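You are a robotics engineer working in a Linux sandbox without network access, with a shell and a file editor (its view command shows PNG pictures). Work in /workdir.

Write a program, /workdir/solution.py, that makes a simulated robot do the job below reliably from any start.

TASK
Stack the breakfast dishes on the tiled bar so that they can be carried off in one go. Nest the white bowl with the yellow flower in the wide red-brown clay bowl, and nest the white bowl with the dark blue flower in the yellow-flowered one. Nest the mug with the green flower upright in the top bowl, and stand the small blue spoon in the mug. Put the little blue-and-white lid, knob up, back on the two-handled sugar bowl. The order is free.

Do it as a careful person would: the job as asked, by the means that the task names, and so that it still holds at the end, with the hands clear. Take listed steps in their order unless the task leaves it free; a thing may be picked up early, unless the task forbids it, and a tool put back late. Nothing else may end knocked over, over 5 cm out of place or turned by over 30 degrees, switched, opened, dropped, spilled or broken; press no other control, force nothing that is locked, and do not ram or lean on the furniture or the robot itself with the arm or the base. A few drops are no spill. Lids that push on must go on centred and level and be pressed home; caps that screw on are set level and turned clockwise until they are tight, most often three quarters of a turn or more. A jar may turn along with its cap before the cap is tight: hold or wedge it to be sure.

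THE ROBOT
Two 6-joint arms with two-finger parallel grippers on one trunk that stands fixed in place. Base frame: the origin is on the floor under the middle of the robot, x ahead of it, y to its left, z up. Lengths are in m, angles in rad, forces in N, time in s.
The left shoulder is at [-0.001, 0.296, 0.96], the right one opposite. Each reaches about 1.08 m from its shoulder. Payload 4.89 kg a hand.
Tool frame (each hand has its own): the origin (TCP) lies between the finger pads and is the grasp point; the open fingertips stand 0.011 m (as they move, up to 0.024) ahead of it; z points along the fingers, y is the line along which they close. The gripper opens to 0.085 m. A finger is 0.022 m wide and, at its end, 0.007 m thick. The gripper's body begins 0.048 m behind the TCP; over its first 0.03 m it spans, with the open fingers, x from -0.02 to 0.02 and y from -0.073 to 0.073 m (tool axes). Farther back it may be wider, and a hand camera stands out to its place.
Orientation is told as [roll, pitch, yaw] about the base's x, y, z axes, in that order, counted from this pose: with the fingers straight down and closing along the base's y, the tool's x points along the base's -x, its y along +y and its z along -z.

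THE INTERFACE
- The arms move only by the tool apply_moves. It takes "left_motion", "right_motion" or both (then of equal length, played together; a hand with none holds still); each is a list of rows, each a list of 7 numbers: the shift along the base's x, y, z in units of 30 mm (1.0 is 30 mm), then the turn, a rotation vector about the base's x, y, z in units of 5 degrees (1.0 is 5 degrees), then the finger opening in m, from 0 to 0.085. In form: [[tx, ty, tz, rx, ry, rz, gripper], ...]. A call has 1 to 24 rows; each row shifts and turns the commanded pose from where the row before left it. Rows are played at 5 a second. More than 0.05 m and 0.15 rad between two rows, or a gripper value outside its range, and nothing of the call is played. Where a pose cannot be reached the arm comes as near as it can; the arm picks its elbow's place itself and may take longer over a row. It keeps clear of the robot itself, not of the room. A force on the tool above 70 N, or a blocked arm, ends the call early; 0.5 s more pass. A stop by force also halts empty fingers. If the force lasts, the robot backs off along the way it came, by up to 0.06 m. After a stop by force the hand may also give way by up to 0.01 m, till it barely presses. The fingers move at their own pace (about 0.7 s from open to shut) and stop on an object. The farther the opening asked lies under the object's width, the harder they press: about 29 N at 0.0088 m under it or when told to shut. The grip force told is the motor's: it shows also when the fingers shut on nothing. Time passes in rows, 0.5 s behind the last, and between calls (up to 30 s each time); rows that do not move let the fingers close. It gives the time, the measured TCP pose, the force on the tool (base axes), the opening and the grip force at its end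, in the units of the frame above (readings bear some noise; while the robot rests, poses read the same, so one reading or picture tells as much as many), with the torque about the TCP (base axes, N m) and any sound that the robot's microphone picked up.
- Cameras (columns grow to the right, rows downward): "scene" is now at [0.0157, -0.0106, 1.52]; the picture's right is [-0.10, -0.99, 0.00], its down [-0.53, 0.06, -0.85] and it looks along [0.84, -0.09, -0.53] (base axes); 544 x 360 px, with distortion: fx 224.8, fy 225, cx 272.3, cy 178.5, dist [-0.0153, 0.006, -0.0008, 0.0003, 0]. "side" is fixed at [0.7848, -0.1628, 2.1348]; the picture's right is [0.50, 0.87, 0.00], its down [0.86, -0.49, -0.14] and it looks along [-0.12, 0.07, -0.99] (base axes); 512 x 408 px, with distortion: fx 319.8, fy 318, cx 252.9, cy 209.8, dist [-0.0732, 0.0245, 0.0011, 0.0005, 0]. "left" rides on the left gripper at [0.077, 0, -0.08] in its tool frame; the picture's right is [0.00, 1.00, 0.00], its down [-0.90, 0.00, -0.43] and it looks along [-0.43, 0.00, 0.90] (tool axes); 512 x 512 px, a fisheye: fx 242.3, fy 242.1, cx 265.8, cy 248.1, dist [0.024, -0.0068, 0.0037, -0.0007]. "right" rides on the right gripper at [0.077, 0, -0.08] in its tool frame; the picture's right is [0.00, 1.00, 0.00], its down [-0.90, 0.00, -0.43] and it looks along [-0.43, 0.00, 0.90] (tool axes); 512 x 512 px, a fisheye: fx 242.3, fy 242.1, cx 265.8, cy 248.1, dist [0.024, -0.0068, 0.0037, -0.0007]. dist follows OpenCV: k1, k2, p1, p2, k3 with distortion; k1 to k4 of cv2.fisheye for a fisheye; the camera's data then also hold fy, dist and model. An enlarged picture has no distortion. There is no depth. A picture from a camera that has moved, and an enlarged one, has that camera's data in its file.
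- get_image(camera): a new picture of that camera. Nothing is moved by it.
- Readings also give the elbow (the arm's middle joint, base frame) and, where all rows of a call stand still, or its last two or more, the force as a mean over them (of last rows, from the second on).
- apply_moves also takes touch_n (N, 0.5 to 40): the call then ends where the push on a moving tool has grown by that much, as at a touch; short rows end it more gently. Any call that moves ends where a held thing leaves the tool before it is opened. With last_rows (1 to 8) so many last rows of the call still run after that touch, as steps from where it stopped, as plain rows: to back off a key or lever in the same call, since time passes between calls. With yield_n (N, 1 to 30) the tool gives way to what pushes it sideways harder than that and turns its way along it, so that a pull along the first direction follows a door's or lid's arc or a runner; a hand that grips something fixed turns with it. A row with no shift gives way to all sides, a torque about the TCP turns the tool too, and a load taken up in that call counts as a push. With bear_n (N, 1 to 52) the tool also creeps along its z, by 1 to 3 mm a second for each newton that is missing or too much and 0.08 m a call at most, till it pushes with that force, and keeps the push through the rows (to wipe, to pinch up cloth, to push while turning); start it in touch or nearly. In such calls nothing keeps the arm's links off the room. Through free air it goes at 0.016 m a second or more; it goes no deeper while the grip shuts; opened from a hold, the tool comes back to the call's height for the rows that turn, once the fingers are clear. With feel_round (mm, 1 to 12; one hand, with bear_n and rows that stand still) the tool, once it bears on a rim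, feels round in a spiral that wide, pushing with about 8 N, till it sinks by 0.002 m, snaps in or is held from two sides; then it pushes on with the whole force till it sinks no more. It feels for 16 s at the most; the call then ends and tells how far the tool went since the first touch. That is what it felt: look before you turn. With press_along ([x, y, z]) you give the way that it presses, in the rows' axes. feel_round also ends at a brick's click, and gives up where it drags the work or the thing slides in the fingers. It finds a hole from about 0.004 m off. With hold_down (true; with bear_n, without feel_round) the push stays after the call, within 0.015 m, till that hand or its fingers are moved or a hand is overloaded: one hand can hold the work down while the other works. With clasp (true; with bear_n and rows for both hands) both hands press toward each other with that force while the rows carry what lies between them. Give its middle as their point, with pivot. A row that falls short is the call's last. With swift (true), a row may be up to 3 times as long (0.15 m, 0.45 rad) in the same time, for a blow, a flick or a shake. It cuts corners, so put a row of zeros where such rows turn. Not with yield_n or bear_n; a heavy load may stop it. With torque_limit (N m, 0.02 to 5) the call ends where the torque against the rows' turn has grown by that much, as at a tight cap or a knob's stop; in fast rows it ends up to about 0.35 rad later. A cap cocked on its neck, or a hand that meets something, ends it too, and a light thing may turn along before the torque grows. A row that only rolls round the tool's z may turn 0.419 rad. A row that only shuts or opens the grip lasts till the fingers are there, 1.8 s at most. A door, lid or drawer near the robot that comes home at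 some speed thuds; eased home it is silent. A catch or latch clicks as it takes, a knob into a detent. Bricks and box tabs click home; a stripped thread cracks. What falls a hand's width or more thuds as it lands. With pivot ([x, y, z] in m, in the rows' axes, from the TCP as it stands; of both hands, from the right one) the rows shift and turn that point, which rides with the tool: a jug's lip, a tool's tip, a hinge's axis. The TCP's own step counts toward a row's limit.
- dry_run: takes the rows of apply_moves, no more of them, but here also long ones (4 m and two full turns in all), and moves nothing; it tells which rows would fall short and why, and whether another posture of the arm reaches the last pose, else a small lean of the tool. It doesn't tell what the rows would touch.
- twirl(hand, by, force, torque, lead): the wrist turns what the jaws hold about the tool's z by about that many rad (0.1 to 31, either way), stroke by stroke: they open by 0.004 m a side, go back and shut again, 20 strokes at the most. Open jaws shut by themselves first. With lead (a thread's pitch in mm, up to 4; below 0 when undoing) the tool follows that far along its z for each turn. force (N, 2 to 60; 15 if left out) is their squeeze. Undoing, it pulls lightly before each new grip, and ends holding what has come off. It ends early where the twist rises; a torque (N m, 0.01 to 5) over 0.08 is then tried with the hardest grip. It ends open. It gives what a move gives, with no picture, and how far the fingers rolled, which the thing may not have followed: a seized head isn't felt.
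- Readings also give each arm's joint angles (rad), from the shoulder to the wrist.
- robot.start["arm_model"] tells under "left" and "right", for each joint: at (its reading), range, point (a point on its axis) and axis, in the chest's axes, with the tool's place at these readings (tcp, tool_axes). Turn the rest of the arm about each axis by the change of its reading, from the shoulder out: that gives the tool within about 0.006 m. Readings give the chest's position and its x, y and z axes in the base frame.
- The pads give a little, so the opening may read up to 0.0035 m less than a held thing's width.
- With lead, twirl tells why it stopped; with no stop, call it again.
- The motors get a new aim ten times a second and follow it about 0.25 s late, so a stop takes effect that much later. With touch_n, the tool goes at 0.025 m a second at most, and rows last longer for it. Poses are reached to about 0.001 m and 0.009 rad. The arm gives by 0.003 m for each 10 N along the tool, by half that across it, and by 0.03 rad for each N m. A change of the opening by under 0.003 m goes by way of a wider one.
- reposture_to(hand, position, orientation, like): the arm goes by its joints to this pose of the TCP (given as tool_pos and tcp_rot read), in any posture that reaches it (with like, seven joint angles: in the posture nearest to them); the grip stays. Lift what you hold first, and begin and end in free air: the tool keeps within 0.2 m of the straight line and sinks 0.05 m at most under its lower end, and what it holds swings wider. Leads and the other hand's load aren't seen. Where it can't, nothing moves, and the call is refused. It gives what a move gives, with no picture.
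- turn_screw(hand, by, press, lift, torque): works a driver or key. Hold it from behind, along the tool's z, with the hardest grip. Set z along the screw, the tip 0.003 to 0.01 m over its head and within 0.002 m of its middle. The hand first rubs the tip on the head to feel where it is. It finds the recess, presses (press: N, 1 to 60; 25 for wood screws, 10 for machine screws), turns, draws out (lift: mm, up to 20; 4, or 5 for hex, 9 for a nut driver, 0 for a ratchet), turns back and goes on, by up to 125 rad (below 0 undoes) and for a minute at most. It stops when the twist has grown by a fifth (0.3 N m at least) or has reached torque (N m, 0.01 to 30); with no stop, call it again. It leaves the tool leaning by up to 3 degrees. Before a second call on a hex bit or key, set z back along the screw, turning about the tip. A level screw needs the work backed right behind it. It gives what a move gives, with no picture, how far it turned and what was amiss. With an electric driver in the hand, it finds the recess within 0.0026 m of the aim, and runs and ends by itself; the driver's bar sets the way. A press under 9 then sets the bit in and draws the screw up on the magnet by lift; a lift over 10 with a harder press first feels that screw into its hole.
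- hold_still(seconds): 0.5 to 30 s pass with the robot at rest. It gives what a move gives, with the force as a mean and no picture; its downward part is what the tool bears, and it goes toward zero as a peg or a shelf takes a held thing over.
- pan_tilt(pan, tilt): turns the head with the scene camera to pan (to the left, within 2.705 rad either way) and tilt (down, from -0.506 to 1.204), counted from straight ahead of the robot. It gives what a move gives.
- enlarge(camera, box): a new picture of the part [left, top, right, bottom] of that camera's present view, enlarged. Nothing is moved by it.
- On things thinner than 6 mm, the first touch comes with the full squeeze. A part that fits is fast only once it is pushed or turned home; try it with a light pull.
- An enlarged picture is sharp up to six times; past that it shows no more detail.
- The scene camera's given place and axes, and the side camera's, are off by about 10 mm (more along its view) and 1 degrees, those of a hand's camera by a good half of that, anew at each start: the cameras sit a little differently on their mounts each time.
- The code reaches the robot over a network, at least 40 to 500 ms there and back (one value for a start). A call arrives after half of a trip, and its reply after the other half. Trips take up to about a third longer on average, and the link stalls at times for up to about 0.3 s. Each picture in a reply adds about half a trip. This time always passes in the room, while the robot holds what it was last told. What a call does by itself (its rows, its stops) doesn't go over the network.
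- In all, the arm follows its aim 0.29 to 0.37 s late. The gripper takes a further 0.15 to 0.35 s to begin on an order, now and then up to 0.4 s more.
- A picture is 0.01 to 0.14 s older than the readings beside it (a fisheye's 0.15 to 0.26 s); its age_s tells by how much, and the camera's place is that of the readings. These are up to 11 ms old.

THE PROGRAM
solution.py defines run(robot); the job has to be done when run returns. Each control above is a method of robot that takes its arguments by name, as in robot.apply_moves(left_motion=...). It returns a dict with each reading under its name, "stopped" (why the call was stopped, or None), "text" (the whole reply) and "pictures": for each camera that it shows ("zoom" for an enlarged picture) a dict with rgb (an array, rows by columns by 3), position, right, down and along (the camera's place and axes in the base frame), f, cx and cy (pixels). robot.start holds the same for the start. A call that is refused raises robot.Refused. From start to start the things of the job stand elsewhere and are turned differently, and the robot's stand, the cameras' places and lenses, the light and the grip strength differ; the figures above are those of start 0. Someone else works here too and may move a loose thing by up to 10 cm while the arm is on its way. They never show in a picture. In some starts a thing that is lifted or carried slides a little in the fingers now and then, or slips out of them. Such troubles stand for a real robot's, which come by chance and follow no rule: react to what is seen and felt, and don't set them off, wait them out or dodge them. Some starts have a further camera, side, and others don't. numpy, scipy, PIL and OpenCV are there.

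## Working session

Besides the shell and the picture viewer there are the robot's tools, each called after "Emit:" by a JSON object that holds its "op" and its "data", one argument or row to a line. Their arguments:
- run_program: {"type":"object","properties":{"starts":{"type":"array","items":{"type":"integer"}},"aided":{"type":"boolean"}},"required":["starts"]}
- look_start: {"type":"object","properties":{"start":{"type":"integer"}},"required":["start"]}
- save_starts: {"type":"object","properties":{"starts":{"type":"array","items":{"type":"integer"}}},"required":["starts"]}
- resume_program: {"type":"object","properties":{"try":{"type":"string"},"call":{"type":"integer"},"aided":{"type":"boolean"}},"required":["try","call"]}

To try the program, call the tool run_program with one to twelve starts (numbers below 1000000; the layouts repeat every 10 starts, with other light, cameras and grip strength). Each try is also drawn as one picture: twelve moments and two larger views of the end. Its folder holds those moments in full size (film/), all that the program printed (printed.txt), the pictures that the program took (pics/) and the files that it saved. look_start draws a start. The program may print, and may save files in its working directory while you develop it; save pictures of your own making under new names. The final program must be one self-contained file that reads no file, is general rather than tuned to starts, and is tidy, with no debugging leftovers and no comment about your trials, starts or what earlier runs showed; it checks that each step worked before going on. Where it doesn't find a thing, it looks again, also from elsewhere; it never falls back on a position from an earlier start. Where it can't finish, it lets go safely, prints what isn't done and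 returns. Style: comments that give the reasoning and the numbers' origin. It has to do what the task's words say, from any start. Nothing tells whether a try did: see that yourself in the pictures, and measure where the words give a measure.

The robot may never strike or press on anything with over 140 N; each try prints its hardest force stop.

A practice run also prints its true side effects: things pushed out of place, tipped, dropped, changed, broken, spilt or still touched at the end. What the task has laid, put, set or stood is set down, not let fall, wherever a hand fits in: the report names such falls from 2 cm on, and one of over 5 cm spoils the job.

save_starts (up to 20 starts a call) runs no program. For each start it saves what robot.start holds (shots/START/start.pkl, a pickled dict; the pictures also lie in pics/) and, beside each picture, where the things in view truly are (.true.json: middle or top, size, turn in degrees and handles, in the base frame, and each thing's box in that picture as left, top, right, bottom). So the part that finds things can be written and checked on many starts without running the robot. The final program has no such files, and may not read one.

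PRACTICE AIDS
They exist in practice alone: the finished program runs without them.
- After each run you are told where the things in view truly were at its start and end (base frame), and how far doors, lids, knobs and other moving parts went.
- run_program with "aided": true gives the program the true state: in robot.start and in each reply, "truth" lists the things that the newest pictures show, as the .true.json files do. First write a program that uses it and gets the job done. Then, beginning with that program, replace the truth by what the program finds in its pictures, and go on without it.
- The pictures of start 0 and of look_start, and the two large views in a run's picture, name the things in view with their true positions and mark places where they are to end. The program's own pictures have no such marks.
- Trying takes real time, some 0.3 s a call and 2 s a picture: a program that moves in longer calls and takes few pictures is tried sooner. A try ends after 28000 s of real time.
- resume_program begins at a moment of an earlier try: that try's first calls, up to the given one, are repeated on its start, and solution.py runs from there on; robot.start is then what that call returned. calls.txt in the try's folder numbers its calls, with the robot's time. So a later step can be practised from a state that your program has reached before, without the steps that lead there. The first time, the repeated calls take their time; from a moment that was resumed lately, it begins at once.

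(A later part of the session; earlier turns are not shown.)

```bash
cd /workdir && cat src/40_shapes.py
```

```text
# ---------------------------------------------------------------------------
# What the dishes look like, and where a picture shows them
# ---------------------------------------------------------------------------
#
# Sizes (in mm) and colours (RGB as a share of the tiles' white) were measured in
# close pictures from a calibrated hand camera. A thing's frame has its origin on
# its axis, level with the surface that it stands on, and z up.

class Round:
    """A turned dish, painted in rings.

    Each row of the profile is radius, height and the mean colour of the band that
    ends there. Averaged round the axis, petals and dots become plain rings, so the
    way the dish is turned does not matter.
    """

    yaws = np.zeros(1)
    free = np.array([1, 1, 1, 1, 1, 0])

    def __init__(self, profile, mouth=None, handles=0):
        self.corners = np.array([row[:2] for row in profile]) / 1000
        self.paint = np.array([row[2] for row in profile[1:]], np.float32) @ OPPONENTS.T
        self.mouth = mouth and np.array(mouth) / 1000
        self.radius, self.height = self.corners.max(0)
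        self.reach = max(self.radius, handles / 1000)

    def probes(self, step, sectors=12, spokes=0):
        """Points and normals (sector, spoke, ring, 3) and colours (1, ring, 3), step apart."""
        spokes = spokes or (2 if step > 0.004 else 4)
        along = np.r_[0, np.cumsum(np.linalg.norm(np.diff(self.corners, axis=0), axis=1))]
        at = np.arange(step / 2, along[-1], step)
        r, z, dr, dz = (np.interp(s, along, self.corners[:, k])
                        for s in (at, at + 0.0001) for k in (0, 1))
        azimuth = np.arange(sectors * spokes).reshape(-1, spokes, 1) * 2 * np.pi / (sectors * spokes)

        def spun(out, up):
            return np.stack([out * np.cos(azimuth), out * np.sin(azimuth), up + 0 * azimuth], -1)

        fine = at[:, None] + step * SMEAR
        band = np.clip(np.searchsorted(along, fine) - 1, 0, len(self.paint) - 1)
        return spun(r, z), spun(z - dz, dr - r) / 0.0001, self.paint[band].mean(1)[None], 1.0

    def exposed(self, points, normals, sight):
        """How squarely each point faces the camera; 0 if the dish's own rim hides it."""
        facing = np.clip((sight * normals).sum(-1) * 3 - 0.4, 0, 1)
        if self.mouth is not None:
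            radius, height = self.mouth
            inner = (normals[..., :2] * points[..., :2]).sum(-1) <= 1e-6
            way = np.maximum(height - points[..., 2], 0) / np.maximum(sight[..., 2], 1e-3)
            crossing = np.linalg.norm(points[..., :2] + way[..., None] * sight[..., :2], axis=-1)
            facing *= ~inner | (crossing < radius) | (points[..., 2] >= height - 0.002)
        return facing

    def outline(self, margin=0.0):
        azimuth = np.linspace(0, 2 * np.pi, 24, endpoint=False)[:, None]
        r, z = self.corners[:, 0] + margin, self.corners[:, 1]
        return np.stack([r * np.cos(azimuth), r * np.sin(azimuth), z + 0 * azimuth],
                        -1).reshape(-1, 3)

    def bounds(self):
        """Points on a cylinder that holds the dish, handles and all."""
        azimuth = np.linspace(0, 2 * np.pi, 12, endpoint=False)
        return np.array([(self.reach * np.cos(a), self.reach * np.sin(a), z)
                         for a in azimuth for z in (0, self.height)])


class Spoon:
    """The flat blue spoon, x toward its bowl: 140 mm long, the bowl 40 by 28.5 mm."""

    yaws = np.radians(np.arange(0, 360, 7.5))
    free = np.ones(6)
    radius, height = 0.07, 0.004

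    def probes(self, step):
        """Lines across the handle and the bowl, and out through either end."""
        across = np.arange(-0.024, 0.0241, step)[None, :, None]
        spread = np.array([-0.002, 0.002])[:, None, None]
        lines = [((x, 0), (0, 1)) for x in (-0.06, -0.04, -0.02, 0.0, 0.02, 0.042, 0.05, 0.058)]
        lines += [((-0.07, 0), (1, 0)), ((0.07, 0), (1, 0))]
        flat = np.array([np.add(start, across * way + spread * way[::-1]) for start, way in lines])
        ways = np.array([way for _, way in lines])[:, None, None, None]
        x, y = np.moveaxis(flat[..., None, :] + step * SMEAR[:, None] * ways, -1, 0)
        handle = (x > -0.07) & (x < 0.04) & (abs(y) < np.interp(x, [-0.07, 0.03], [0.0055, 0.003]))
        bowl = np.hypot((x - 0.05) / 0.02, y / 0.01425) < 1
        points = np.concatenate([flat, np.full(flat.shape[:-1] + (1,), 0.003)], -1)
        return points, 0 * points + UP, (handle | bowl).mean((1, 3))[..., None] * np.ones(3), 1.0

    def exposed(self, points, normals, sight):
        return np.clip(abs((sight * normals).sum(-1)) * 6 - 0.4, 0, 1)

    def outline(self, margin=0.0):
        return np.array([(x + np.sign(x) * margin, side * (y + margin), 0.002) for side in (-1, 1)
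                         for x, y in ((-0.07, 0.006), (0.045, 0.015), (0.07, 0.009))])

    bounds = outline


class Portrait:
    """A dish just as one picture showed it, petals and all.

    Seen from the hand that holds it, plain rings hardly tell a swing between the pads
    from a slide along them. The petals do.
    """

    def __init__(self, shape, view, pose):
        self.shape, self.view, self.pose = shape, view, pose
        self.exposed = shape.exposed

    def probes(self, step):
        points, normals, _, _ = self.shape.probes(step, sectors=int(0.16 / step), spokes=1)
        colours, weights = observe(self.shape, self.view, self.pose[None], points, normals, step)
        seen = weights[0].any((1, 2))
        return points[seen], normals[seen], colours[0, seen, 0], weights[0, seen]


# Offsets, in probe steps, over which the paint is averaged to match the picture's blur.
SMEAR = np.array([-1.0, -0.6, -0.35, -0.15, 0.0, 0.15, 0.35, 0.6, 1.0])


def grey(level):
    return (level,) * 3


def white_bowl(flower, ring, ink):
    return Round([(0, 15.8), (5, 15.5, ink), (11.5, 16, grey(0.91)), (31.8, 16, flower),
                  (36.6, 16, grey(0.92)), (42.5, 20, grey(0.96)), (44.8, 23.2, ring),
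                  (48.5, 27.5, grey(1.03)), (70.7, 49.3, grey(0.99)), (75.3, 54, grey(1.1)),
                  (78.2, 57.7, ink), (79, 58, grey(0.95))], mouth=(79, 58))


SHAPES = {
    "clay": Round([(0, 14), (7.8, 13.8, (0.78, 0.44, 0.18)), (12.5, 13.5, (0.64, 0.43, 0.21)),
                   (38.5, 14, (0.5, 0.42, 0.19)), (46.5, 13.8, (0.73, 0.42, 0.23)),
                   (88, 48, (0.72, 0.42, 0.24)), (94.5, 49.8, (0.91, 0.48, 0.26)),
                   (102.2, 49.8, (0.73, 0.78, 0.78))], mouth=(94.5, 50)),
    "yellow": white_bowl(flower=(0.9, 0.76, 0.53), ring=(0.62, 0.66, 0.8), ink=(0.23, 0.31, 0.6)),
    "blue": white_bowl(flower=(0.48, 0.48, 0.54), ring=(0.63, 0.63, 0.69), ink=(0.21, 0.22, 0.41)),
    "mug": Round([(19.5, 4.2), (28.5, 6, grey(0.57)), (33, 6, grey(0.52)), (34.5, 30, grey(0.72)),
                  (34.5, 60.5, (0.79, 0.75, 0.73)), (36.5, 90.5, (0.85, 0.8, 0.76)),
                  (38.5, 90.5, grey(1.09)), (39.5, 87, (1.02, 0.91, 0.85)),
                  (40.5, 82.7, (0.75, 0.45, 0.33)), (41, 80, (0.67, 0.6, 0.48)),
                  (40.8, 75, (0.67, 0.7, 0.57)), (39.5, 65.2, (0.8, 0.84, 0.71)),
                  (35.8, 15.8, (0.77, 0.81, 0.65)), (37.8, 10.3, (0.88, 0.83, 0.68)),
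                  (39.2, 6.5, (0.68, 0.56, 0.46)), (35.5, 0, (0.62, 0.51, 0.43))],
                 mouth=(36.5, 90.5), handles=77),
    "sugar": Round([(43.5, 67.8), (45.5, 89.5, (1.4, 1.39, 1.29)), (48.4, 88, (1.5, 1.49, 1.39)),
                    (52.2, 78, (0.56, 0.58, 0.77)), (53.7, 73.8, (0.2, 0.2, 0.41)),
                    (54, 70.5, (0.87, 0.87, 0.95)), (56.5, 66, (0.55, 0.54, 0.59)),
                    (61.5, 55.2, grey(0.92)), (56.5, 29.5, grey(0.64)), (54.5, 23, grey(0.73)),
                    (48, 10.5, grey(0.69))], mouth=(45.5, 89.5), handles=82),
    "lid": Round([(0, 64.5), (13.5, 66, grey(0.97)), (17.5, 60.5, grey(1.0)),
                  (10, 53.5, grey(0.84)), (9.5, 49.5, grey(0.9)), (19.3, 47.5, grey(1.25)),
                  (20.7, 44.8, (0.48, 0.51, 0.68)), (31.5, 41.5, grey(1.02)),
                  (32.6, 38, (0.51, 0.51, 0.58)), (36.8, 35.4, grey(1.17)),
                  (46, 17.5, (0.43, 0.43, 0.55)), (47.2, 12.5, grey(0.95)),
                  (46.8, 8.9, (0.52, 0.52, 0.64)), (45.2, 7.2, grey(0.75))]),
    "spoon": Spoon(),
}


@lru_cache(maxsize=32)
def probes(shape, step):
    """The shape's probes, the matrix of a running mean along a line, and its whole contrast."""
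    points, normals, paint, known = shape.probes(step)
    rings = np.arange(points.shape[2])
    smooth = np.exp(-0.5 * ((rings[:, None] - rings) / 4.0) ** 2)
    known = np.broadcast_to(known, points.shape[:-1])
    contrast = (edges(paint, known.mean(1)[..., None], smooth) ** 2).sum()
    return [np.float32(a) for a in (points, normals, paint, known, smooth, contrast + 1e-6)]


def edges(colours, weight, smooth):
    """Colours less their running mean, which leaves the paint's edges and drops the shading."""
    return np.sqrt(weight) * (colours - smooth @ (weight * colours) / (smooth @ weight + 1e-6))


def observe(shape, view, poses, points, normals, step):
    """The colours that a view shows at a shape's points for each pose, and their weights."""
    in_camera = (np.linalg.inv(view.pose) @ poses).astype(np.float32)
    local = transform(in_camera, points.reshape(-1, 3)).reshape((-1,) + points.shape)
    blur = 0.35 * step * view.focal[0] / np.median(np.linalg.norm(in_camera[:, :3, 3], axis=1))
    found = view.sample(view.pixels_of(local), blur, enamel=isinstance(shape, Spoon))
    if normals is None:
        return found[..., :3], None
    sight = np.linalg.inv(in_camera)[:, None, None, None, :3, 3] - points
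    sight /= np.linalg.norm(sight, axis=-1, keepdims=True)
    return found[..., :3], found[..., 3] * shape.exposed(points, normals, sight)


def compare(shape, view, poses, step, weights=None):
    """Picture against paint for each pose, along lines probed every step.

    Gives the misfits, scaled so that a line's squares sum to its share of the paint
    in sight times (1 - likeness); the shares; and the weights of the probes.
    """
    points, normals, paint, known, smooth, contrast = probes(shape, step)
    found, fresh = observe(shape, view, poses, points, normals if weights is None else None, step)
    if weights is None:
        weights = fresh * known
    weight = weights.mean(2)[..., None]
    seen = (found * weights[..., None]).mean(2) / (weight + 1e-6)
    seen, paint = edges(seen, weight, smooth), edges(paint, weight, smooth)
    due = (paint ** 2).sum((2, 3), keepdims=True)
    power = due + (seen ** 2).sum((2, 3), keepdims=True) + 1e-6
    share = due / contrast
    return (seen - paint) * np.sqrt(share / power), share.sum((1, 2, 3)), weights


def likeness(shape, views, poses, step):
    """From 1 for a perfect match to 0 for none. Little paint in sight counts against it."""
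    match, sight = np.zeros((2, len(poses)))
    for view, first in product(views, range(0, len(poses), 200)):
        misfit, share, _ = compare(shape, view, poses[first:first + 200], step)
        match[first:first + 200] += share - (misfit ** 2).sum((1, 2, 3))
        sight[first:first + 200] += share
    return match / (sight + 0.04)


# An error of the expected size has to earn 0.005 in likeness, about the likeness's own noise.
DOUBT = 0.005 ** 0.5


def refine(shape, views, start, spread, pivot=None, tries=0, steps=(0.004, 0.002, 0.001)):
    """The pose near start that fits the views best, and its likeness.

    spread gives the expected error, in m and rad, along and about the pivot's axes.
    """
    pivot = start if pivot is None else pivot
    views = [view for view in views if compare(shape, view, start[None], steps[0])[1] > 0.01] or views
    spread = np.asarray(spread, float)
    axes = np.eye(6)[spread > 0]

    def poses(errors):
        return pivot @ nudge(errors * spread) @ np.linalg.inv(pivot) @ start

    error = np.zeros(6)
    if tries:
        drawn = np.random.default_rng(0).normal(size=(tries, 6)) * (spread > 0)
        drawn *= np.linspace(0, 1.3, tries)[:, None]
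        doubt = ((DOUBT * drawn) ** 2).sum(1)
        error = drawn[np.argmax(likeness(shape, views, poses(drawn), steps[0]) - doubt)]
    for step in steps:
        # Gauss-Newton; a trial turn moves paint 50 mm off the pivot by half a step.
        delta = 0.5 * step / (spread[spread > 0] * (axes @ [1, 1, 1, 0.05, 0.05, 0.05]))
        for _ in range(5):
            weights = [compare(shape, view, poses(error[None]), step)[2] for view in views]

            def misfits(errors):
                parts = [compare(shape, view, poses(errors), step, w)[0].reshape(len(errors), -1)
                         for view, w in zip(views, weights)]
                return np.hstack(parts + [DOUBT * errors])

            trial = misfits(error + np.vstack([0 * axes[:1], axes * delta[:, None],
                                               -axes * delta[:, None]]))
            slope = (trial[1:1 + len(axes)] - trial[1 + len(axes):]) / (2 * delta[:, None])
            move = np.linalg.lstsq(slope.T, -trial[0], rcond=None)[0] @ axes
            options = error + np.array([0, 0.5, 1, 2, 4])[:, None] * move
            best = np.argmin((misfits(options) ** 2).sum(1))
            error = options[best]
            if best == 0:
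                break
    pose = poses(error)
    return pose, likeness(shape, views, pose[None], 0.002)[0]


def search(name, views, xs, ys, height):
    """Places where the thing may stand upright at that height, each as (pose, likeness)."""
    shape = SHAPES[name]
    places = grid(np.arange(*xs, 0.006), np.arange(*ys, 0.006), height)
    # Plain tiles need no close comparison: go by blue for the spoon, by pattern otherwise.
    promise = sights = 0.0
    for view in views:
        pixels = view.project(places + shape.height / 2 * UP)
        sharp, soft = view.sample(pixels), view.sample(pixels, 2)
        if name == "spoon":
            cue = sharp[..., 2] - sharp[..., 1]
        else:
            cue = np.linalg.norm((sharp - soft)[..., :3], axis=-1) + 0.25 * abs(soft[..., 2])
            cue = cv2.GaussianBlur(np.minimum(cue, 0.15), (0, 0), 0.4 * shape.radius / 0.006)
        promise, sights = promise + cue * sharp[..., 3], sights + sharp[..., 3]
    order = np.argsort(-promise / (sights + 0.5), axis=None)
    # The mug, plain white inside, stands out least; the spoon has 48 turns to try.
    places = places.reshape(-1, 3)[order[:{"spoon": 150, "mug": 15000}.get(name, 4000)]]
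    poses = (shift(*places.T)[:, None] @ turn("z", shape.yaws)).reshape(-1, 4, 4)
    score = likeness(shape, views, poses, 0.006)
    found, twin = [], {"yellow": "blue", "blue": "yellow"}.get(name)
    worth_a_try = 0.5 * score.max()
    for _ in range(4):
        if score.max() <= worth_a_try:
            break
        best = poses[np.argmax(score)]
        score[np.linalg.norm(poses[:, :2, 3] - best[:2, 3], axis=1) < 0.02] = -1
        pose, like = refine(shape, views, best, [0.01, 0.01, 0, 0, 0, 0.2] * shape.free)
        # The white bowls are alike but for their colours: the better match names the bowl.
        if twin is None or like > likeness(SHAPES[twin], views, pose[None], 0.002)[0]:
            found.append((pose, like))
    return found


def standing_spoon(views, mug):
    """The likeliest pose of the spoon leaning in the mug, and how much of it shows blue there."""
    # Its tip is on the floor, near the wall; its handle crosses the rim on the other side.
    azimuth, aside, out = (a.ravel() for a in np.meshgrid(
        np.radians(np.arange(0, 360, 5)), np.radians(np.arange(-60, 61, 15)), (0.016, 0.028)))
    tips = transform(turn("z", aside) @ shift(x=out), 0.005 * UP[None])[:, 0]
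    x, y, z = (tips - (-0.034, 0, 0.092)).T
    poses = (turn("z", azimuth) @ shift(*tips.T) @ turn("z", np.arctan2(y, x))
             @ turn("y", np.arctan2(-z, np.hypot(x, y))) @ shift(x=-0.07))
    points = transform(poses, np.outer(np.linspace(-0.066, 0, 12), (1, 0, 0)))
    blue = seen = 0
    for view in views:
        sight = (np.linalg.inv(mug) @ view.pose)[:3, 3] - points
        sight /= np.linalg.norm(sight, axis=-1, keepdims=True)
        found = view.sample(view.project(transform(mug, points)), enamel=True)
        weight = found[..., 3] * SHAPES["mug"].exposed(points, 0 * points + UP, sight)
        blue, seen = blue + (weight * found[..., 0]).sum(1), seen + weight.sum(1)
    share = blue / (seen + 1)
    return mug @ poses[np.argmax(share)], share.max()


AZIMUTHS = np.radians(np.arange(0, 360, 10))


def handle_evidence(view, mug):
    """For each of the AZIMUTHS, how much it looks as if the mug's handle pointed there.

    The handle's upper arc (26 by 23 mm round a point 45 mm out and 53 mm up) catches
    the light: a ridge brighter than what lies 8 mm to either side of it.
    """
    arc = np.radians(np.arange(0, 91, 10))
    frames = mug @ turn("z", (AZIMUTHS[:, None] + np.radians([-3.3, 0, 3.3])).ravel())
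    cos, sin, zero = np.cos(arc), np.sin(arc), 0 * arc
    middle = transform(frames, np.c_[0.045 + 0.026 * cos, zero, 0.053 + 0.023 * sin])
    tangent = np.c_[-sin, zero, cos] @ np.swapaxes(frames[:, :3, :3], 1, 2)
    aside = np.cross(tangent, middle - view.pose[:3, 3])
    aside *= 0.008 / np.linalg.norm(aside, axis=-1, keepdims=True)
    on, one, other = (view.sample(view.project(middle + k * aside)) for k in (0, 1, -1))
    rise = np.clip(on[..., 0] - np.maximum(one[..., 0], other[..., 0]), -0.05, 0.15)
    return (rise * on[..., 3]).mean(1).reshape(-1, 3).max(1)


def coloured_space(views, has_colour, heights):
    """Points in the air that have a certain colour from (nearly) every side."""
    xs, ys = np.arange(*SEARCH_X, 0.01), np.arange(SEARCH_Y[0], SEARCH_Y[1] + 0.1, 0.01)
    points = np.concatenate([grid(xs, ys, z) for z in heights])
    yes = no = 0
    for view in views:
        mask = has_colour(*np.moveaxis(cv2.GaussianBlur(view.colour, (0, 0), 0.7), -1, 0))
        mask = cv2.erode(cv2.dilate(np.uint8(mask), np.ones((7, 7))), np.ones((5, 5)))  # glints
        pixels = view.project(points)
        mask, clear = (cv2.remap(m, pixels, None, cv2.INTER_NEAREST) for m in (mask, view.clear))
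        yes, no = yes + clear * mask, no + clear * (1 - mask)
    return points[(yes >= 2) & (no <= yes // 4)]


def find_ornaments(views):
    """The elephant and the vase, and the orchid's leaves and flowers, as two lists of posts.

    A post is an upright cylinder: x, y, radius, bottom, top.
    """
    red = coloured_space(views, lambda light, r, b: (r > 0.85 * light + 0.03) & (b > -0.55 * r),
                         BAR + np.array([0.04, 0.06, 0.08, 0.1]))
    green = coloured_space(views, lambda light, r, b: (r < -0.02) & (b < -0.45 * light - 0.04),
                           BAR + np.array([0.23, 0.25, 0.27]))
    # The elephant, a deeper red than the bar's stripe, is 0.2 m tall.
    cells = np.unique(np.round(red[:, :2] / 0.03), axis=0) * 0.03
    solid, leafy = [(x, y, 0.022, BAR, BAR + 0.205) for x, y in cells], []
    if len(green) > 10:
        # The leaves spring from the vase. The spray of flowers arches over to the right.
        x, y, _ = np.median(green, axis=0)
        solid.append((x, y, 0.085, BAR, BAR + 0.23))
        leafy = [(x, y, 0.15, BAR + 0.23, BAR + 0.55), (x, y - 0.2, 0.11, BAR + 0.47, BAR + 0.65)]
    return solid, leafy
```

```bash
cd /workdir && cat src/50_room.py src/60_robot.py
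```

```text
# ---------------------------------------------------------------------------
# Keeping clear of things
# ---------------------------------------------------------------------------

MAST = (0.0, 0.0, 0.09, BAR, 1.7)  # the post that carries the robot's head


def body_balls(hand, joints, opening):
    """Balls (x, y, z, radius) that cover the two fingers, and those that cover the rest."""
    elbow, end, wrist, tool = links_for(hand, joints)
    gap, tip = opening / 2, fingertip(opening)
    fingers = [(0, side * (gap + out), tip - back, radius) for side in (-1, 1)
               for out, back, radius in ((0.003, 0.009, 0.011), (0.006, 0.03, 0.014))]
    hand_balls = np.array(
        fingers
        + [(0, side * (gap + 0.01), tip - 0.055, 0.02) for side in (-1, 1)]  # finger links
        + [(0, side * 0.048, -0.075, 0.026) for side in (-1, 1)]
        + [(0, 0, -z, 0.044) for z in (0.085, 0.13, 0.18)] + [(0, 0, -WRIST_TO_TCP, 0.06)]
        + [(0.082, 0, -0.097, 0.024), (0.055, 0, -0.11, 0.022), (-0.035, 0, -0.08, 0.024)])  # camera
    forearm = [elbow + t * (end - elbow) for t in (0, 0.3, 0.55, 0.8, 1)]
    centres = np.concatenate([transform(tool, hand_balls[:, :3]),
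                              np.stack([f[..., :3, 3] for f in forearm + [wrist]], -2)], -2)
    radii = np.r_[hand_balls[:, 3], 0.07, 0.05, 0.05, 0.05, 0.06, 0.06]
    balls = np.concatenate([centres, 0 * centres[..., :1] + radii[:, None]], -1)
    return balls[..., :len(fingers), :], balls[..., len(fingers):, :]


def gap_between(balls, posts):
    """The least gap between any of the balls (..., n, 4) and any of the posts."""
    gap = np.full(balls.shape[:-2], 0.2)
    x, y, z, size = np.moveaxis(balls, -1, 0)
    for post_x, post_y, radius, bottom, top in posts:
        out, over = np.hypot(x - post_x, y - post_y) - radius, np.maximum(z - top, bottom - z)
        away = np.where((out > 0) & (over > 0), np.hypot(out, over), np.maximum(out, over))
        gap = np.minimum(gap, (away - size).min(-1))
    return gap


def post_round(name, pose):
    points = transform(pose, SHAPES[name].bounds())
    middle = points[:, :2].mean(0)
    return (*middle, np.linalg.norm(points[:, :2] - middle, axis=1).max(), BAR, points[:, 2].max())


class Room:
    """What one arm has to keep clear of. Only the fingers may come near the `handled` posts."""

    def __init__(self, hand, posts, handled, leaves):
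        self.hand, self.posts, self.handled, self.leaves = hand, posts, handled, leaves

    def judge(self, tools, opening, load=None):
        """For each tool pose: the joints' least margin, the least gap, and a cost of both."""
        joints = joints_for(self.hand, tools)
        margins = np.nan_to_num(np.minimum(joints - JOINT_LOW, JOINT_HIGH - joints), nan=-1)
        joints = np.nan_to_num(joints)
        fingers, rest = body_balls(self.hand, joints, opening)
        gap = np.min([gap_between(fingers, self.posts), gap_between(rest, self.posts + self.handled),
                      (rest[..., 2] - rest[..., 3]).min(-1) - BAR + 0.005], axis=0)
        if load is not None:
            points = transform(tools, load)
            balls = np.concatenate([points, 0 * points[..., :1]], -1)
            gap = np.minimum(gap, gap_between(balls, self.posts + self.handled))
        # The orchid's bounds are generous, so they only add to the cost.
        cost = ((0.06 / (np.maximum(margins, 0) + 0.06)).sum(-1) + 0.2 * (joints[..., 4] - 1.57) ** 2
                + 0.015 / np.maximum(gap, 0.002)
                + 40 * np.maximum(0.02 - gap_between(rest, self.leaves), 0))
        return margins.min(-1), gap, cost

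    def cost(self, tools, opening):
        """The mean cost of each set of poses (last axis but two); infinite if one won't do."""
        margin, gap, cost = self.judge(tools, opening)
        return np.where((margin > 0) & (gap > 0.004), cost, np.inf).mean(-1)

    def route(self, start, goal, opening, load=None, level=False):
        """A clear path of tool poses (up, across and down), or None.

        The way across follows the joints' own interpolation, which never winds a joint
        past its stop; with `level` the load is kept from tilting on the way.
        """
        ends = np.array([start, goal])
        first, last = joints_for(self.hand, ends)
        if np.isnan(first + last).any():
            return None
        t = np.linspace(0, 1, 41)
        across = links_for(self.hand, first + t[:, None] * (last - first))[3]
        if level:
            upward = np.outer(1 - t, start[2, :3]) + np.outer(t, goal[2, :3])  # in tool axes
            upward = np.einsum("nij,nj->ni", across[:, :3, :3], upward)
            axis = np.cross(upward, UP)
            size = np.linalg.norm(axis, axis=1, keepdims=True) + 1e-9
            across = stepped(across, np.c_[0 * axis, axis / size * np.arctan2(size, upward[:, 2:])])
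        straight = np.outer(1 - t, start[:3, 3]) + np.outer(t, goal[:3, 3])
        needed = min(0.008, self.judge(ends, opening, load)[1].min() - 0.002)
        best, least = None, np.inf
        for rise, ramp, curve in product((0, 0.03, 0.07, 0.12, 0.2), (0, 10), (0, 1)):
            middle = across.copy()
            middle[:, :3, 3] += (1 - curve) * (straight - middle[:, :3, 3])
            middle[:, 2, 3] = ends[:, 2, 3].max() + rise
            middle = middle[ramp:len(middle) - ramp]
            path = np.concatenate([line(start, middle[0], 10), middle, line(middle[-1], goal, 10)])
            margin, gap, cost = self.judge(path, opening, load)
            jump = abs(np.diff(joints_for(self.hand, path), axis=0)).max()
            length = np.linalg.norm(np.diff(path[:, :3, 3], axis=0), axis=1).sum()
            total = cost.mean() + 0.3 * cost.max() + length + 3 * rise
            if margin.min() > -0.04 and gap.min() > needed and jump < 0.5 and total < least:
                best, least = path, total
        return best


# ---------------------------------------------------------------------------
# How each thing is held, and where it belongs
# ---------------------------------------------------------------------------

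class Handling(NamedTuple):
    target: str        # what it belongs in
    holds: list        # (tool pose in the thing's frame, its cost); round things take any azimuth
    opening: float     # of the fingers on the way in
    widths: tuple      # range of the opening read with the thing held
    release: float     # opening that lets it go
    hover: np.ndarray  # its pose in the target's frame, 25 mm over the rim
    seat: np.ndarray   # its pose in the target's frame when it is let go
    slack: float       # how far over the seat it may touch down or rest; twice that aside


def bowl_handling(target, seat):
    # The fingers lie along the wall, which slopes by 44 degrees, and pinch the rim 18 mm deep.
    # Between nested walls there is little more room than the outer finger needs, hence the
    # narrow release. If the bowl droops by 5 degrees, that finger touches down 5 mm early.
    holds = [(leaning((-0.0795, 0, 0.056), 0, np.radians(44), roll) @ shift(z=0.018 - 0.024), 0)
             for roll in (-np.pi / 2, np.pi / 2)]
    return Handling(target, holds, 0.036, (0.003, 0.009), 0.0105,
                    shift(z=SHAPES[target].height + 0.025), shift(z=seat), 0.008)


def spoon_on_its_tip(x, z, slope):
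    return shift(x=x, z=z) @ turn("y", np.radians(slope)) @ shift(x=-0.07)


# In the order of work: the lid goes on before the stack has grown tall and is in the way.
HANDLING = {
    "yellow": bowl_handling("clay", seat=0.014),
    "blue": bowl_handling("yellow", seat=0.015),
    # The knob, 36 mm wide at 60 mm up, lies between the pads' ends, clear of the dome. The
    # lid's skirt goes 6 mm into the sugar bowl, so a lid that sits on the rim shows in height.
    "lid": Handling(
        "sugar",
        [(leaning((0, 0, 0.061), 0, np.radians(lean)) @ shift(x=-0.004, z=-0.018),
          abs(lean - 35) / 60) for lean in (15, 35, 50, 62)],
        0.06, (0.028, 0.04), 0.056, shift(z=0.115), shift(z=0.084), 0.003),
    # The wall is pinched 25 mm deep. Leaning along the wall adds reach but spoils the fit.
    "mug": Handling(
        "blue",
        [(leaning((0.037, 0, 0.0915), np.pi / 2, np.radians(lean), roll), abs(lean) / 40)
         for lean in (-26, -13, 0, 13, 26) for roll in (0, np.pi)],
        0.032, (0.003, 0.012), 0.026, shift(z=0.083), shift(z=0.016), 0.007),
    # The handle is taken 18 mm from its end, with the fingertips on the bar and the camera
    # toward the spoon's bowl. Fingers that lean that way too keep the camera high, with the
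    # mug in sight. The spoon is let go on the mug's floor with both tip and handle 15 mm from
    # the wall, 10 degrees steeper than it comes to rest.
    "spoon": Handling(
        "mug",
        [(leaning((-0.052, 0, 0), np.pi + np.radians(skew), -np.radians(lean))
          @ shift(x=0.011 * np.sign(lean), z=-0.0235), (28 - lean) / 40 + abs(skew) / 12)
         for lean in (-15, 0, 15, 28) for skew in (-12, -6, 0, 6, 12)],
        0.026, (0.006, 0.016), 0.03,
        spoon_on_its_tip(0, 0.116, 45), spoon_on_its_tip(0.018, 0.005, 65), 0.012),
}


# ---------------------------------------------------------------------------
# Talking to the robot
# ---------------------------------------------------------------------------

class Setback(Exception):
    """A step did not go as planned; the job takes stock and tries again."""


class Arm:
    """Moves one hand and takes its pictures."""

    def __init__(self, robot, hand):
        self.robot, self.hand = robot, hand
        self.pose, self.width = self.read(robot.start)
        self.opening = min(self.width, 0.085)  # what the fingers are told
        self.mount = np.eye(4)

    def read(self, reply):
        pose = shift(*reply[self.hand + "_tool_pos"])
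        pose[:3, :3] = Rotation.from_euler("xyz", reply[self.hand + "_tcp_rot"]).as_matrix()
        return pose @ FINGERS_DOWN, max(reply[self.hand + "_grip_width"], 0.0)

    def play(self, steps, **options):
        """One call of apply_moves, a row to each step. Tells why it stopped, if it did."""
        rows = [[*map(float, step[:3] / 0.03), *map(float, np.degrees(step[3:]) / 5),
                 float(self.opening)] for step in steps]
        try:
            reply = self.robot.apply_moves(**{self.hand + "_motion": rows}, **options)
        except self.robot.Refused as refusal:
            raise Setback(f"a move was refused ({refusal})") from refusal
        self.pose, self.width = self.read(reply)
        return reply["stopped"]

    def follow(self, path, stride, touch=None):
        """Run along a path, stride metres (or three times as many radians) to the row.

        Tells whether a touch of that many newtons ended it; any other stop is a setback.
        """
        steps = step_between(path[:-1], path[1:])
        rows = np.maximum(np.linalg.norm(steps[:, :3], axis=1),
                          np.linalg.norm(steps[:, 3:], axis=1) / 3) / stride
        rows = np.r_[0, np.cumsum(rows + 1e-9)]
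        at = np.interp(np.linspace(0, rows[-1], int(np.ceil(rows[-1])) + 1)[1:], rows,
                       np.arange(len(path)))
        index = np.minimum(at.astype(int), len(steps) - 1)
        poses = stepped(path[index], (at - index)[:, None] * steps[index])
        for part in np.array_split(poses, int(np.ceil(len(poses) / 22))):
            # Two still rows let the arm, 0.35 s late, come to rest before a picture.
            part = np.concatenate([[self.pose], part, part[-1:], part[-1:]])
            stop = self.play(step_between(part[:-1], part[1:]),
                             **({"touch_n": touch} if touch else {}))
            if stop and touch and "as much as was asked" in stop:
                return True
            if stop:
                raise Setback(stop)
            if np.linalg.norm(step_between(self.pose, part[-1])[:3]) > 0.009:
                raise Setback(f"the {self.hand} hand fell short of its path")
        return False

    def slide(self, goal, stride=0.012, touch=None):
        """Move in a straight line."""
        return self.follow(np.array([self.pose, goal]), stride, touch)

    def trim(self, goal):
        """Go there and mend what is left: long moves may end some 3 mm off, short ones 1 mm."""
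        for _ in range(3):
            miss = step_between(self.pose, goal)
            if np.linalg.norm(miss[:3]) < 0.0013 and np.linalg.norm(miss[3:]) < 0.012:
                break
            self.slide(goal, 0.006)

    def fingers(self, opening):
        self.opening = opening
        self.play(np.zeros((3, 6)))

    def loosen(self, opening):
        """Open from a hold. If one finger lies under the other, the lower one stays put."""
        across = self.pose[:3, 1]
        steps = np.zeros((5, 6))
        steps[0, :3] = across * np.round(across[2]) * max(opening - self.width, 0) / 2
        self.opening = opening
        self.play(steps)

    def shoot(self):
        picture = self.robot.get_image(camera=self.hand)["pictures"][self.hand]
        return picture, self.pose, self.width

    def develop(self, shot):
        picture, tool, width = shot
        view = View(picture, self.mount)
        view.hide_fingers(tool, width)
        return view
```

```bash
cd /workdir && cat src/70_job.py
```

```text
# ---------------------------------------------------------------------------
# The job
# ---------------------------------------------------------------------------

WORDS = {"clay": "clay bowl", "yellow": "yellow-flowered bowl", "blue": "blue-flowered bowl",
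         "mug": "mug", "spoon": "spoon", "lid": "lid", "sugar": "sugar bowl"}
# The likeness from which a close view is believed: midway between what the thing scores
# and what its model scores when laid a few centimetres beside it.
CONVINCING = {"clay": 0.45, "yellow": 0.53, "blue": 0.53, "mug": 0.45, "sugar": 0.56,
              "lid": 0.47, "spoon": 0.65}

PARKED = {"left": leaning((0.3, 0.42, 1.3), 0), "right": leaning((0.3, -0.42, 1.3), 0)}
# Views that cover the bar from well above the dishes. Calibration needs them to differ both
# in turn and in lean. The left hand's first three show the ornaments from different sides.
SURVEY = {
    "left": [leaning((0.4, 0.62, 1.27), 0, 0.5), leaning((0.42, 0.33, 1.28), 0),
             leaning((0.47, 0.18, 1.28), 1.2, 0.7, -1.3), leaning((0.55, 0.1, 1.22), 0, 0, -1.9),
             leaning((0.72, 0.05, 1.22), -0.2, 0.4), leaning((0.6, 0.03, 1.17), 0, -0.3),
             leaning((0.5, 0.1, 1.2), 0, 0, 2.0)],
    "right": [leaning((0.55, -0.2, 1.22), 0, 0, 1.9), leaning((0.76, -0.2, 1.22), 0, 0.35),
              leaning((0.6, -0.15, 1.17), 0, -0.3), leaning((0.6, -0.2, 1.2), -1.0, -0.3),
              leaning((0.5, -0.2, 1.2), 0, 0, -2.0)],
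}
# Other views, lower and evenly spread, for a thing that has not been found.
HUNT = {hand: [leaning((x, y, 1.19), 0, lean)
               for y in ys for x, lean in ((0.45, -0.2), (0.72, 0.15))]
        for hand, ys in (("left", (0.6, 0.35, 0.1)), ("right", (0.0, -0.2, -0.4)))}


class Job:
    def __init__(self, robot):
        self.robot = robot
        self.arms = {hand: Arm(robot, hand) for hand in HANDS}
        self.arm = self.arms["right"]  # the one at work; the other is parked
        self.at = {}                   # where each resting thing was last seen
        self.missing = set(SHAPES)     # things that have to be looked for
        self.done = set()              # things seen to rest where they belong
        self.handle = 0 * AZIMUTHS     # evidence for the mug's handle, in the mug's frame
        self.ornaments, self.leaves = [], []
        self.around = None             # the thing that the fingers are round, open or shut
        self.grip = None               # its pose in the tool's frame, while it is held
        self.portrait = None           # its looks just before it was taken
        self.taken_from = None
        self.goal = self.arm.pose      # where the hand was last sent
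        self.failed_goals = []

    # -- Getting about --------------------------------------------------------

    def stack_of(self, name):
        """The thing, and all that is nested with it."""
        return [thing for thing, pose in self.at.items() if distance(pose, self.at[name]) < 0.04]

    def room(self, hand, handled=None, without=None):
        """The obstacles for one hand, with the other arm parked."""
        other = HANDS[1 - HANDS.index(hand)]
        idle = np.concatenate(body_balls(other, joints_for(other, PARKED[other]), 0.085))
        posts = self.ornaments + [MAST] + [(x, y, r, z - r, z + r) for x, y, z, r in idle]
        near = self.stack_of(handled) if handled else []
        things = {name: post_round(name, pose) for name, pose in self.at.items() if name != without}
        return Room(hand, posts + [post for name, post in things.items() if name not in near],
                    [post for name, post in things.items() if name in near], self.leaves)

    def try_travel(self, goal):
        """Go to a pose with whatever the hand holds. Tells whether there was a clear way."""
        arm, held = self.arm, self.grip is not None
        load = transform(self.grip, SHAPES[self.around].bounds()) if held else None
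        path = self.room(arm.hand).route(arm.pose, goal, max(arm.opening, arm.width), load,
                                         level=held and self.around != "spoon")
        self.goal = goal
        if path is not None:
            arm.follow(path, 0.026 if held else 0.038)
        return path is not None

    def travel(self, goal):
        if not self.try_travel(goal):
            raise Setback(f"the {self.arm.hand} hand has no clear way")

    def park(self):
        if np.linalg.norm(step_between(self.arm.pose, PARKED[self.arm.hand])) > 0.03:
            self.travel(PARKED[self.arm.hand])

    def work_with(self, hand):
        if hand != self.arm.hand:
            self.park()
            self.arm = self.arms[hand]

    # -- Seeing ---------------------------------------------------------------

    def survey(self):
        """Calibrate both hand cameras, and find the ornaments and the dishes."""
        # Nothing is known yet of what stands on the bar, so keep above all that may.
        self.ornaments = [(0.7, 0.0, 1.0, BAR, BAR + 0.14)]
        views = {}
        for hand, arm in self.arms.items():
            self.work_with(hand)
            shots = [(self.robot.start["pictures"][hand], *arm.read(self.robot.start))]
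            shots += [arm.shoot() for pose in SURVEY[hand] if self.try_travel(pose)]
            arm.mount = calibrate([arm.develop(shot) for shot in shots])
            views[hand] = [arm.develop(shot) for shot in shots]
        self.robot.pan_tilt(pan=0.3, tilt=0.55)
        head = View(self.robot.get_image(camera="scene")["pictures"]["scene"])
        self.ornaments, self.leaves = find_ornaments(views["left"] + views["right"] + [head])
        for name in SHAPES:
            self.locate(name, views["left"][1:6] + views["right"][1:3])

    def look(self):
        """A view from the hand at work. What it holds is checked and hidden from the view."""
        arm, name = self.arm, self.around
        view = arm.develop(arm.shoot())
        if self.grip is None:
            return view
        if arm.width < HANDLING[name].widths[0]:
            raise Setback(f"the {WORDS[name]} has left the fingers")
        # The pads fix it across the jaws; it may slide along them and swing between them.
        spread = np.array([0.004, 0.0015, 0.004, 0.05, 0.1, 0.03])
        fits = []
        for scale, tries in ((1, 600), (2.5, 4000)):
            fits.append(refine(self.portrait, [view], arm.pose @ self.grip, scale * spread,
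                               arm.pose @ shift(z=0.018), tries, steps=(0.004, 0.002)))
            if fits[-1][1] > 0.72:  # a thing rightly tracked scores 0.8 or more
                break
        pose, like = max(fits, key=lambda fit: fit[1])
        if like < 0.55:
            raise Setback(f"the {WORDS[name]} does not sit in the fingers as it should")
        self.grip = np.linalg.inv(arm.pose) @ pose
        view.hide(transform(pose, SHAPES[name].outline(margin=0.003)))
        return view

    def lies_flat(self, name):
        return self.at[name][2, 3] < BAR + 0.001 and tilt_of(self.at[name]) < 0.01

    def sight(self, name, view, settled=False):
        """Bring a resting thing's pose up to date. Tells whether it showed where it should.

        Height and tilt are left alone if it stands on the bar or is known to have settled.
        """
        shape = SHAPES[name]
        if name == "spoon" and distance(self.at[name], self.at["mug"]) < 0.04:
            pose, like = standing_spoon([view], self.at["mug"])
        else:
            spread = np.array([0.006, 0.006, 0.003, 0.05, 0.05, 0.1]) * shape.free
            if settled or self.lies_flat(name):
                spread[2:5] = 0
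            pose, like = refine(shape, [view], self.at[name], spread, tries=200)
        if like < CONVINCING[name]:
            return False
        self.at[name] = pose
        if name == "mug":
            self.handle = self.handle + handle_evidence(view, pose)
        return True

    def locate(self, name, views, reach=None):
        """Search views for a thing, within reach of its last place or all over the bar."""
        shape, was = SHAPES[name], self.at.get(name)
        area = [(c - reach, c + reach) for c in was[:2, 3]] if reach else (SEARCH_X, SEARCH_Y)
        fits = search(name, views, *area, BAR)
        if name == "spoon":
            if "mug" in self.done:
                fits.append(standing_spoon(views, self.at["mug"]))
        elif was is not None and not self.lies_flat(name):  # it may be nested, or lie askew
            fits += search(name, views, *area, was[2, 3])
            fits.append(refine(shape, views, was, [0.015, 0.015, 0.008, 0.15, 0.15, 0], tries=3000))
        pose, like = max(fits, key=lambda fit: fit[1], default=(None, 0))
        if like < 0.9 * CONVINCING[name]:  # from afar, fine rings blur
            return False
        if name in self.done:
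            for thing in self.stack_of(name):
                self.at[thing] = shift(*(pose - was)[:2, 3]) @ self.at[thing]
        self.at[name] = pose
        self.missing.discard(name)
        if name == "mug":
            self.handle = sum(handle_evidence(view, pose) for view in views)
        return True

    def look_round(self, name):
        """Look for a thing near its last place, from several spots above the hand's own."""
        print(f"Looking round for the {WORDS[name]}.")
        self.missing.add(name)
        above, views = raised(self.arm.pose, 0.08), []
        for x, y in ((0, 0), (0, 0.09), (-0.09, 0), (0, -0.09), (0.09, 0)):
            if self.try_travel(shift(x, y) @ above):
                views.append(self.look())
                # Someone may have moved it by up to 0.1 m.
                if len(views) > 1 and self.locate(name, views, reach=0.13):
                    return
        raise Setback(f"the {WORDS[name]} is not near its last place")

    def hunt(self, name):
        """Look for a thing all over the bar, with empty hands."""
        for hand in sorted(HANDS, key=lambda hand: hand != self.arm.hand):
            self.work_with(hand)
            views = [self.look() for pose in HUNT[hand] if self.try_travel(pose)]
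            if views and self.locate(name, views):
                return
        raise Setback(f"the {WORDS[name]} is nowhere to be seen")

    def seated(self, name):
        """Whether the thing was last seen resting properly in its target."""
        handling, pose = HANDLING[name], self.at[name]
        target = self.at[handling.target]
        if name == "spoon":
            return distance(pose, target) < 0.04 and tilt_of(pose) > 0.6
        x, y, z = (np.linalg.inv(target @ handling.seat) @ pose)[:3, 3]
        return (np.hypot(x, y) < 2 * handling.slack and abs(z) < handling.slack
                and tilt_of(pose) < np.radians(8))

    # -- Planning -------------------------------------------------------------

    def dislike(self, tools):
        """A cost for coming near a pose at which something has gone wrong before."""
        scale = [0.2, 0.2, 0.2, 0.5, 0.5, 0.5]
        return sum(1.5 * np.exp(-((step_between(tools, goal) / scale) ** 2).sum(-1))
                   for goal in self.failed_goals)

    def placings(self, name, grip, spins=AZIMUTHS):
        """The tool's poses over and in the seat, for each turn round the target's axis.

        The thing is set level, even if its target stands a little askew.
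        """
        handling = HANDLING[name]
        height = handling.seat[2, 3]
        axis = shift(*(self.at[handling.target] @ shift(z=height))[:3, 3]) @ shift(z=-height)
        return [axis @ turn("z", spins) @ pose @ np.linalg.inv(grip)
                for pose in (handling.hover, handling.seat)]

    def placing_costs(self, hand, name, grip, starts):
        """The cost of each of those turns (last axis), coming from each of the tool's starts."""
        handling = HANDLING[name]
        hovers, seats = self.placings(name, grip)
        room = self.room(hand, handling.target, without=name)
        cost = room.cost(np.stack([hovers, seats, backed_off(seats)], 1), handling.release)
        twist = abs(joints_for(hand, starts)[..., 5, None] - joints_for(hand, seats)[:, 5])
        return cost + self.dislike(hovers) + 0.1 * np.nan_to_num(twist)

    def opening_for(self, name):
        """Out of a stack there is room for little more than the opening that let go."""
        handling = HANDLING[name]
        nested = len(self.stack_of(name)) > 1
        return handling.release + 0.006 if nested else handling.opening

    def choose_hold(self, name):
        """The hand, and the tool's pose in the thing's frame, that suit taking and placing."""
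        pose, best, least = self.at[name], None, np.inf
        azimuths = np.zeros(1) if name == "spoon" else AZIMUTHS
        for hand, (hold, cost) in product(HANDS, HANDLING[name].holds):
            holds = turn("z", azimuths) @ hold
            tools = pose @ holds
            stations = np.stack([tools, backed_off(tools), raised(tools, 0.05)], 1)
            cost = cost + self.room(hand, name).cost(stations, self.opening_for(name))
            if name == "mug":  # at least 50 degrees away from the handle
                off_handle = np.cos(azimuths - AZIMUTHS[np.argmax(self.handle)]) < 0.65
                cost = np.where(off_handle, cost, np.inf)
            if not np.isfinite(cost).any():
                continue
            cost += self.placing_costs(hand, name, np.linalg.inv(hold), tools).min(1)
            cost += self.dislike(backed_off(tools))
            cost += 50 * (tools[:, 2, 3].max() - tools[:, 2, 3])  # the high side, if it is askew
            cost += max(pose[1, 3] * (1 if hand == "right" else -1), 0)  # reaching across
            if distance(self.arm.pose, pose) < 0.2 and self.arm.pose[2, 3] < BAR + 0.2:
                turned = np.linalg.norm(step_between(tools, self.arm.pose)[:, 3:], axis=1)
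                cost += 0.3 * turned if hand == self.arm.hand else 0.5  # one hand is at it already
            if cost.min() < least:
                best, least = (hand, holds[np.argmin(cost)]), cost.min()
        if best is None:
            raise Setback(f"no hand can take the {WORDS[name]} to its place")
        return best

    # -- Taking and placing ---------------------------------------------------

    def approach(self, name):
        """Set the open fingers round the thing. Gives the hold, or None if plans have changed."""
        hand, hold = self.choose_hold(name)
        self.work_with(hand)
        arm, planned, handle = self.arm, self.at[name], AZIMUTHS[np.argmax(self.handle)]
        arm.opening = self.opening_for(name)
        self.travel(backed_off(planned @ hold))
        if not self.sight(name, self.look()):
            self.look_round(name)
            return None
        if distance(planned, self.at[name]) > 0.015:
            return None
        if name == "mug" and np.cos(handle - AZIMUTHS[np.argmax(self.handle)]) < 0.97:
            return None
        # In, ready to stop at a touch, and a last look before the fingers shut.
        planned, self.around = self.at[name], name
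        arm.trim(backed_off(planned @ hold, 0.04))
        if arm.slide(raised(planned @ hold, 0.005 if name == "spoon" else 0), 0.005, touch=2.5):
            raise Setback(f"the fingers met something on their way to the {WORDS[name]}")
        view = self.look()
        if not self.sight(name, view) or distance(planned, self.at[name]) > 0.005:
            self.withdraw()
            return None
        shape = SHAPES[name]
        self.portrait = shape if name == "spoon" else Portrait(shape, view, self.at[name])
        return hold

    def take(self, name):
        for _ in range(4):
            hold = self.approach(name)
            if hold is not None:
                break
        else:
            raise Setback(f"the fingers could not be set round the {WORDS[name]}")
        arm, goal = self.arm, self.at[name] @ hold
        if name == "spoon":  # only 3 mm thick: the fingertips have to be right on the bar
            arm.trim(raised(goal, 0.004))
            arm.slide(raised(goal, -0.006), 0.001, touch=2)
        else:
            arm.trim(goal)
        arm.fingers(0)
        narrowest, widest = HANDLING[name].widths
        if not narrowest < arm.width < widest:
            raise Setback(f"the fingers shut to {1000 * arm.width:.0f} mm on the {WORDS[name]}")
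        self.taken_from = self.at.pop(name)
        self.grip = np.linalg.inv(arm.pose) @ self.taken_from
        arm.slide(raised(arm.pose, 0.04), 0.008)
        self.look()

    def lower(self, name, spin):
        """Lower the held thing from over its target. Tells whether it touched down in its seat."""
        arm, handling = self.arm, HANDLING[name]
        hover, seat = self.placings(name, self.grip, spin)
        arm.trim(hover)
        if arm.slide(raised(seat, 0.014), 0.005, touch=2):
            return False
        if name != "spoon":  # which is out of sight by now, and has room to spare
            self.sight(handling.target, self.look(), settled=True)
            _, seat = self.placings(name, self.grip, spin)
            if distance(arm.pose, seat) > 0.01:
                return False
            arm.trim(raised(seat, 0.011))
        touched = arm.slide(raised(seat, -0.004 - handling.slack), 0.0015, touch=1.7)
        return touched and arm.pose[2, 3] - seat[2, 3] < handling.slack

    def place(self, name):
        arm, target = self.arm, HANDLING[name].target
        for _ in range(5):
            cost = self.placing_costs(arm.hand, name, self.grip, arm.pose)
            if not np.isfinite(cost).any():
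                raise Setback(f"the {WORDS[target]} is out of the {arm.hand} hand's reach")
            spin, planned = AZIMUTHS[np.argmin(cost)], self.at[target]
            hover, _ = self.placings(name, self.grip, spin)
            self.travel(hover)
            if not self.sight(target, self.look(), settled=True):
                self.look_round(target)
            elif distance(planned, self.at[target]) < 0.015:
                if self.lower(name, spin):
                    return self.let_go()
                print(f"The {WORDS[name]} did not touch down in its seat.")
                self.failed_goals.append(hover)
                arm.slide(self.placings(name, self.grip, spin)[0], 0.008)
        raise Setback(f"the {WORDS[name]} would not go into the {WORDS[target]}")

    def let_go(self):
        self.at[self.around], self.grip = self.arm.pose @ self.grip, None
        self.arm.loosen(HANDLING[self.around].release)
        self.withdraw()

    def withdraw(self):
        """Draw the open fingers out the way they point, slowly at first."""
        tool, self.around = self.arm.pose, None
        self.arm.slide(backed_off(tool, 0.025), 0.005)
        self.arm.slide(backed_off(tool))

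    def put_back(self):
        """Set the held thing down by touch where it came from, or else where it is."""
        arm = self.arm
        goal = self.taken_from @ np.linalg.inv(self.grip)
        if not self.try_travel(raised(goal, 0.04)):
            goal = raised(arm.pose, BAR - (arm.pose @ self.grip)[2, 3])
        arm.slide(raised(goal, -0.02), 0.002, touch=2)
        self.let_go()

    def recover(self):
        """Empty and free the hand after a setback, and see what has become of the thing."""
        name, arm = self.around, self.arm
        if name is None:
            return
        if self.grip is not None and arm.width > 0.001:
            self.put_back()
        else:
            if self.grip is not None:  # it has fallen: into its target, or onto the bar
                pose, target = arm.pose @ self.grip, self.at[HANDLING[name].target]
                caught = distance(pose, target) < 0.05
                height = (target @ HANDLING[name].seat)[2, 3] if caught else BAR
                self.at[name], self.grip = shift(*pose[:2, 3], height), None
                self.missing.add(name)
            arm.fingers(self.opening_for(name))
            self.withdraw()
        self.look_round(name)

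    def step(self, name):
        """Put one thing where it belongs, and see that it rests there."""
        target = HANDLING[name].target
        for thing in (target, name):
            if thing in self.missing:
                self.hunt(thing)
        if not self.seated(name):
            self.take(name)
            self.place(name)
            view = self.look()
            # The spoon is judged against the mug, which it might have upset.
            for thing in (target, name) if name == "spoon" else (name,):
                if not self.sight(thing, view):
                    self.look_round(thing)
            if target in self.done and not self.seated(target):
                self.done.remove(target)
        if not self.seated(name):
            raise Setback(f"the {WORDS[name]} does not rest in the {WORDS[target]} as it should")
        self.done.add(name)

    def attempt(self, action, *things):
        """Tells whether the action went through."""
        try:
            self.recover()
            action(*things)
            return True
        except Setback as setback:
            print(f"Setback: {setback}.")
            self.failed_goals.append(self.goal)
            return False

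    def work(self):
        if any(self.attempt(self.survey) for _ in range(3)):
            tries = dict.fromkeys(HANDLING, 6)
            while True:
                # A stack is built from the bottom: nothing goes on a dish that has yet to move.
                due = [name for name, handling in HANDLING.items()
                       if name not in self.done and tries[name]
                       and (handling.target in self.done or handling.target not in HANDLING)]
                if not due:
                    break
                tries[due[0]] -= 1
                self.attempt(self.step, due[0])
        if not any(self.attempt(self.park) for _ in range(4)):
            print(f"The {self.arm.hand} hand could not be parked.")
        for name, handling in HANDLING.items():
            state = "Done" if name in self.done else "NOT done"
            print(f"{state}: {WORDS[name]} to {WORDS[handling.target]}.")


def run(robot):
    Job(robot).work()
```

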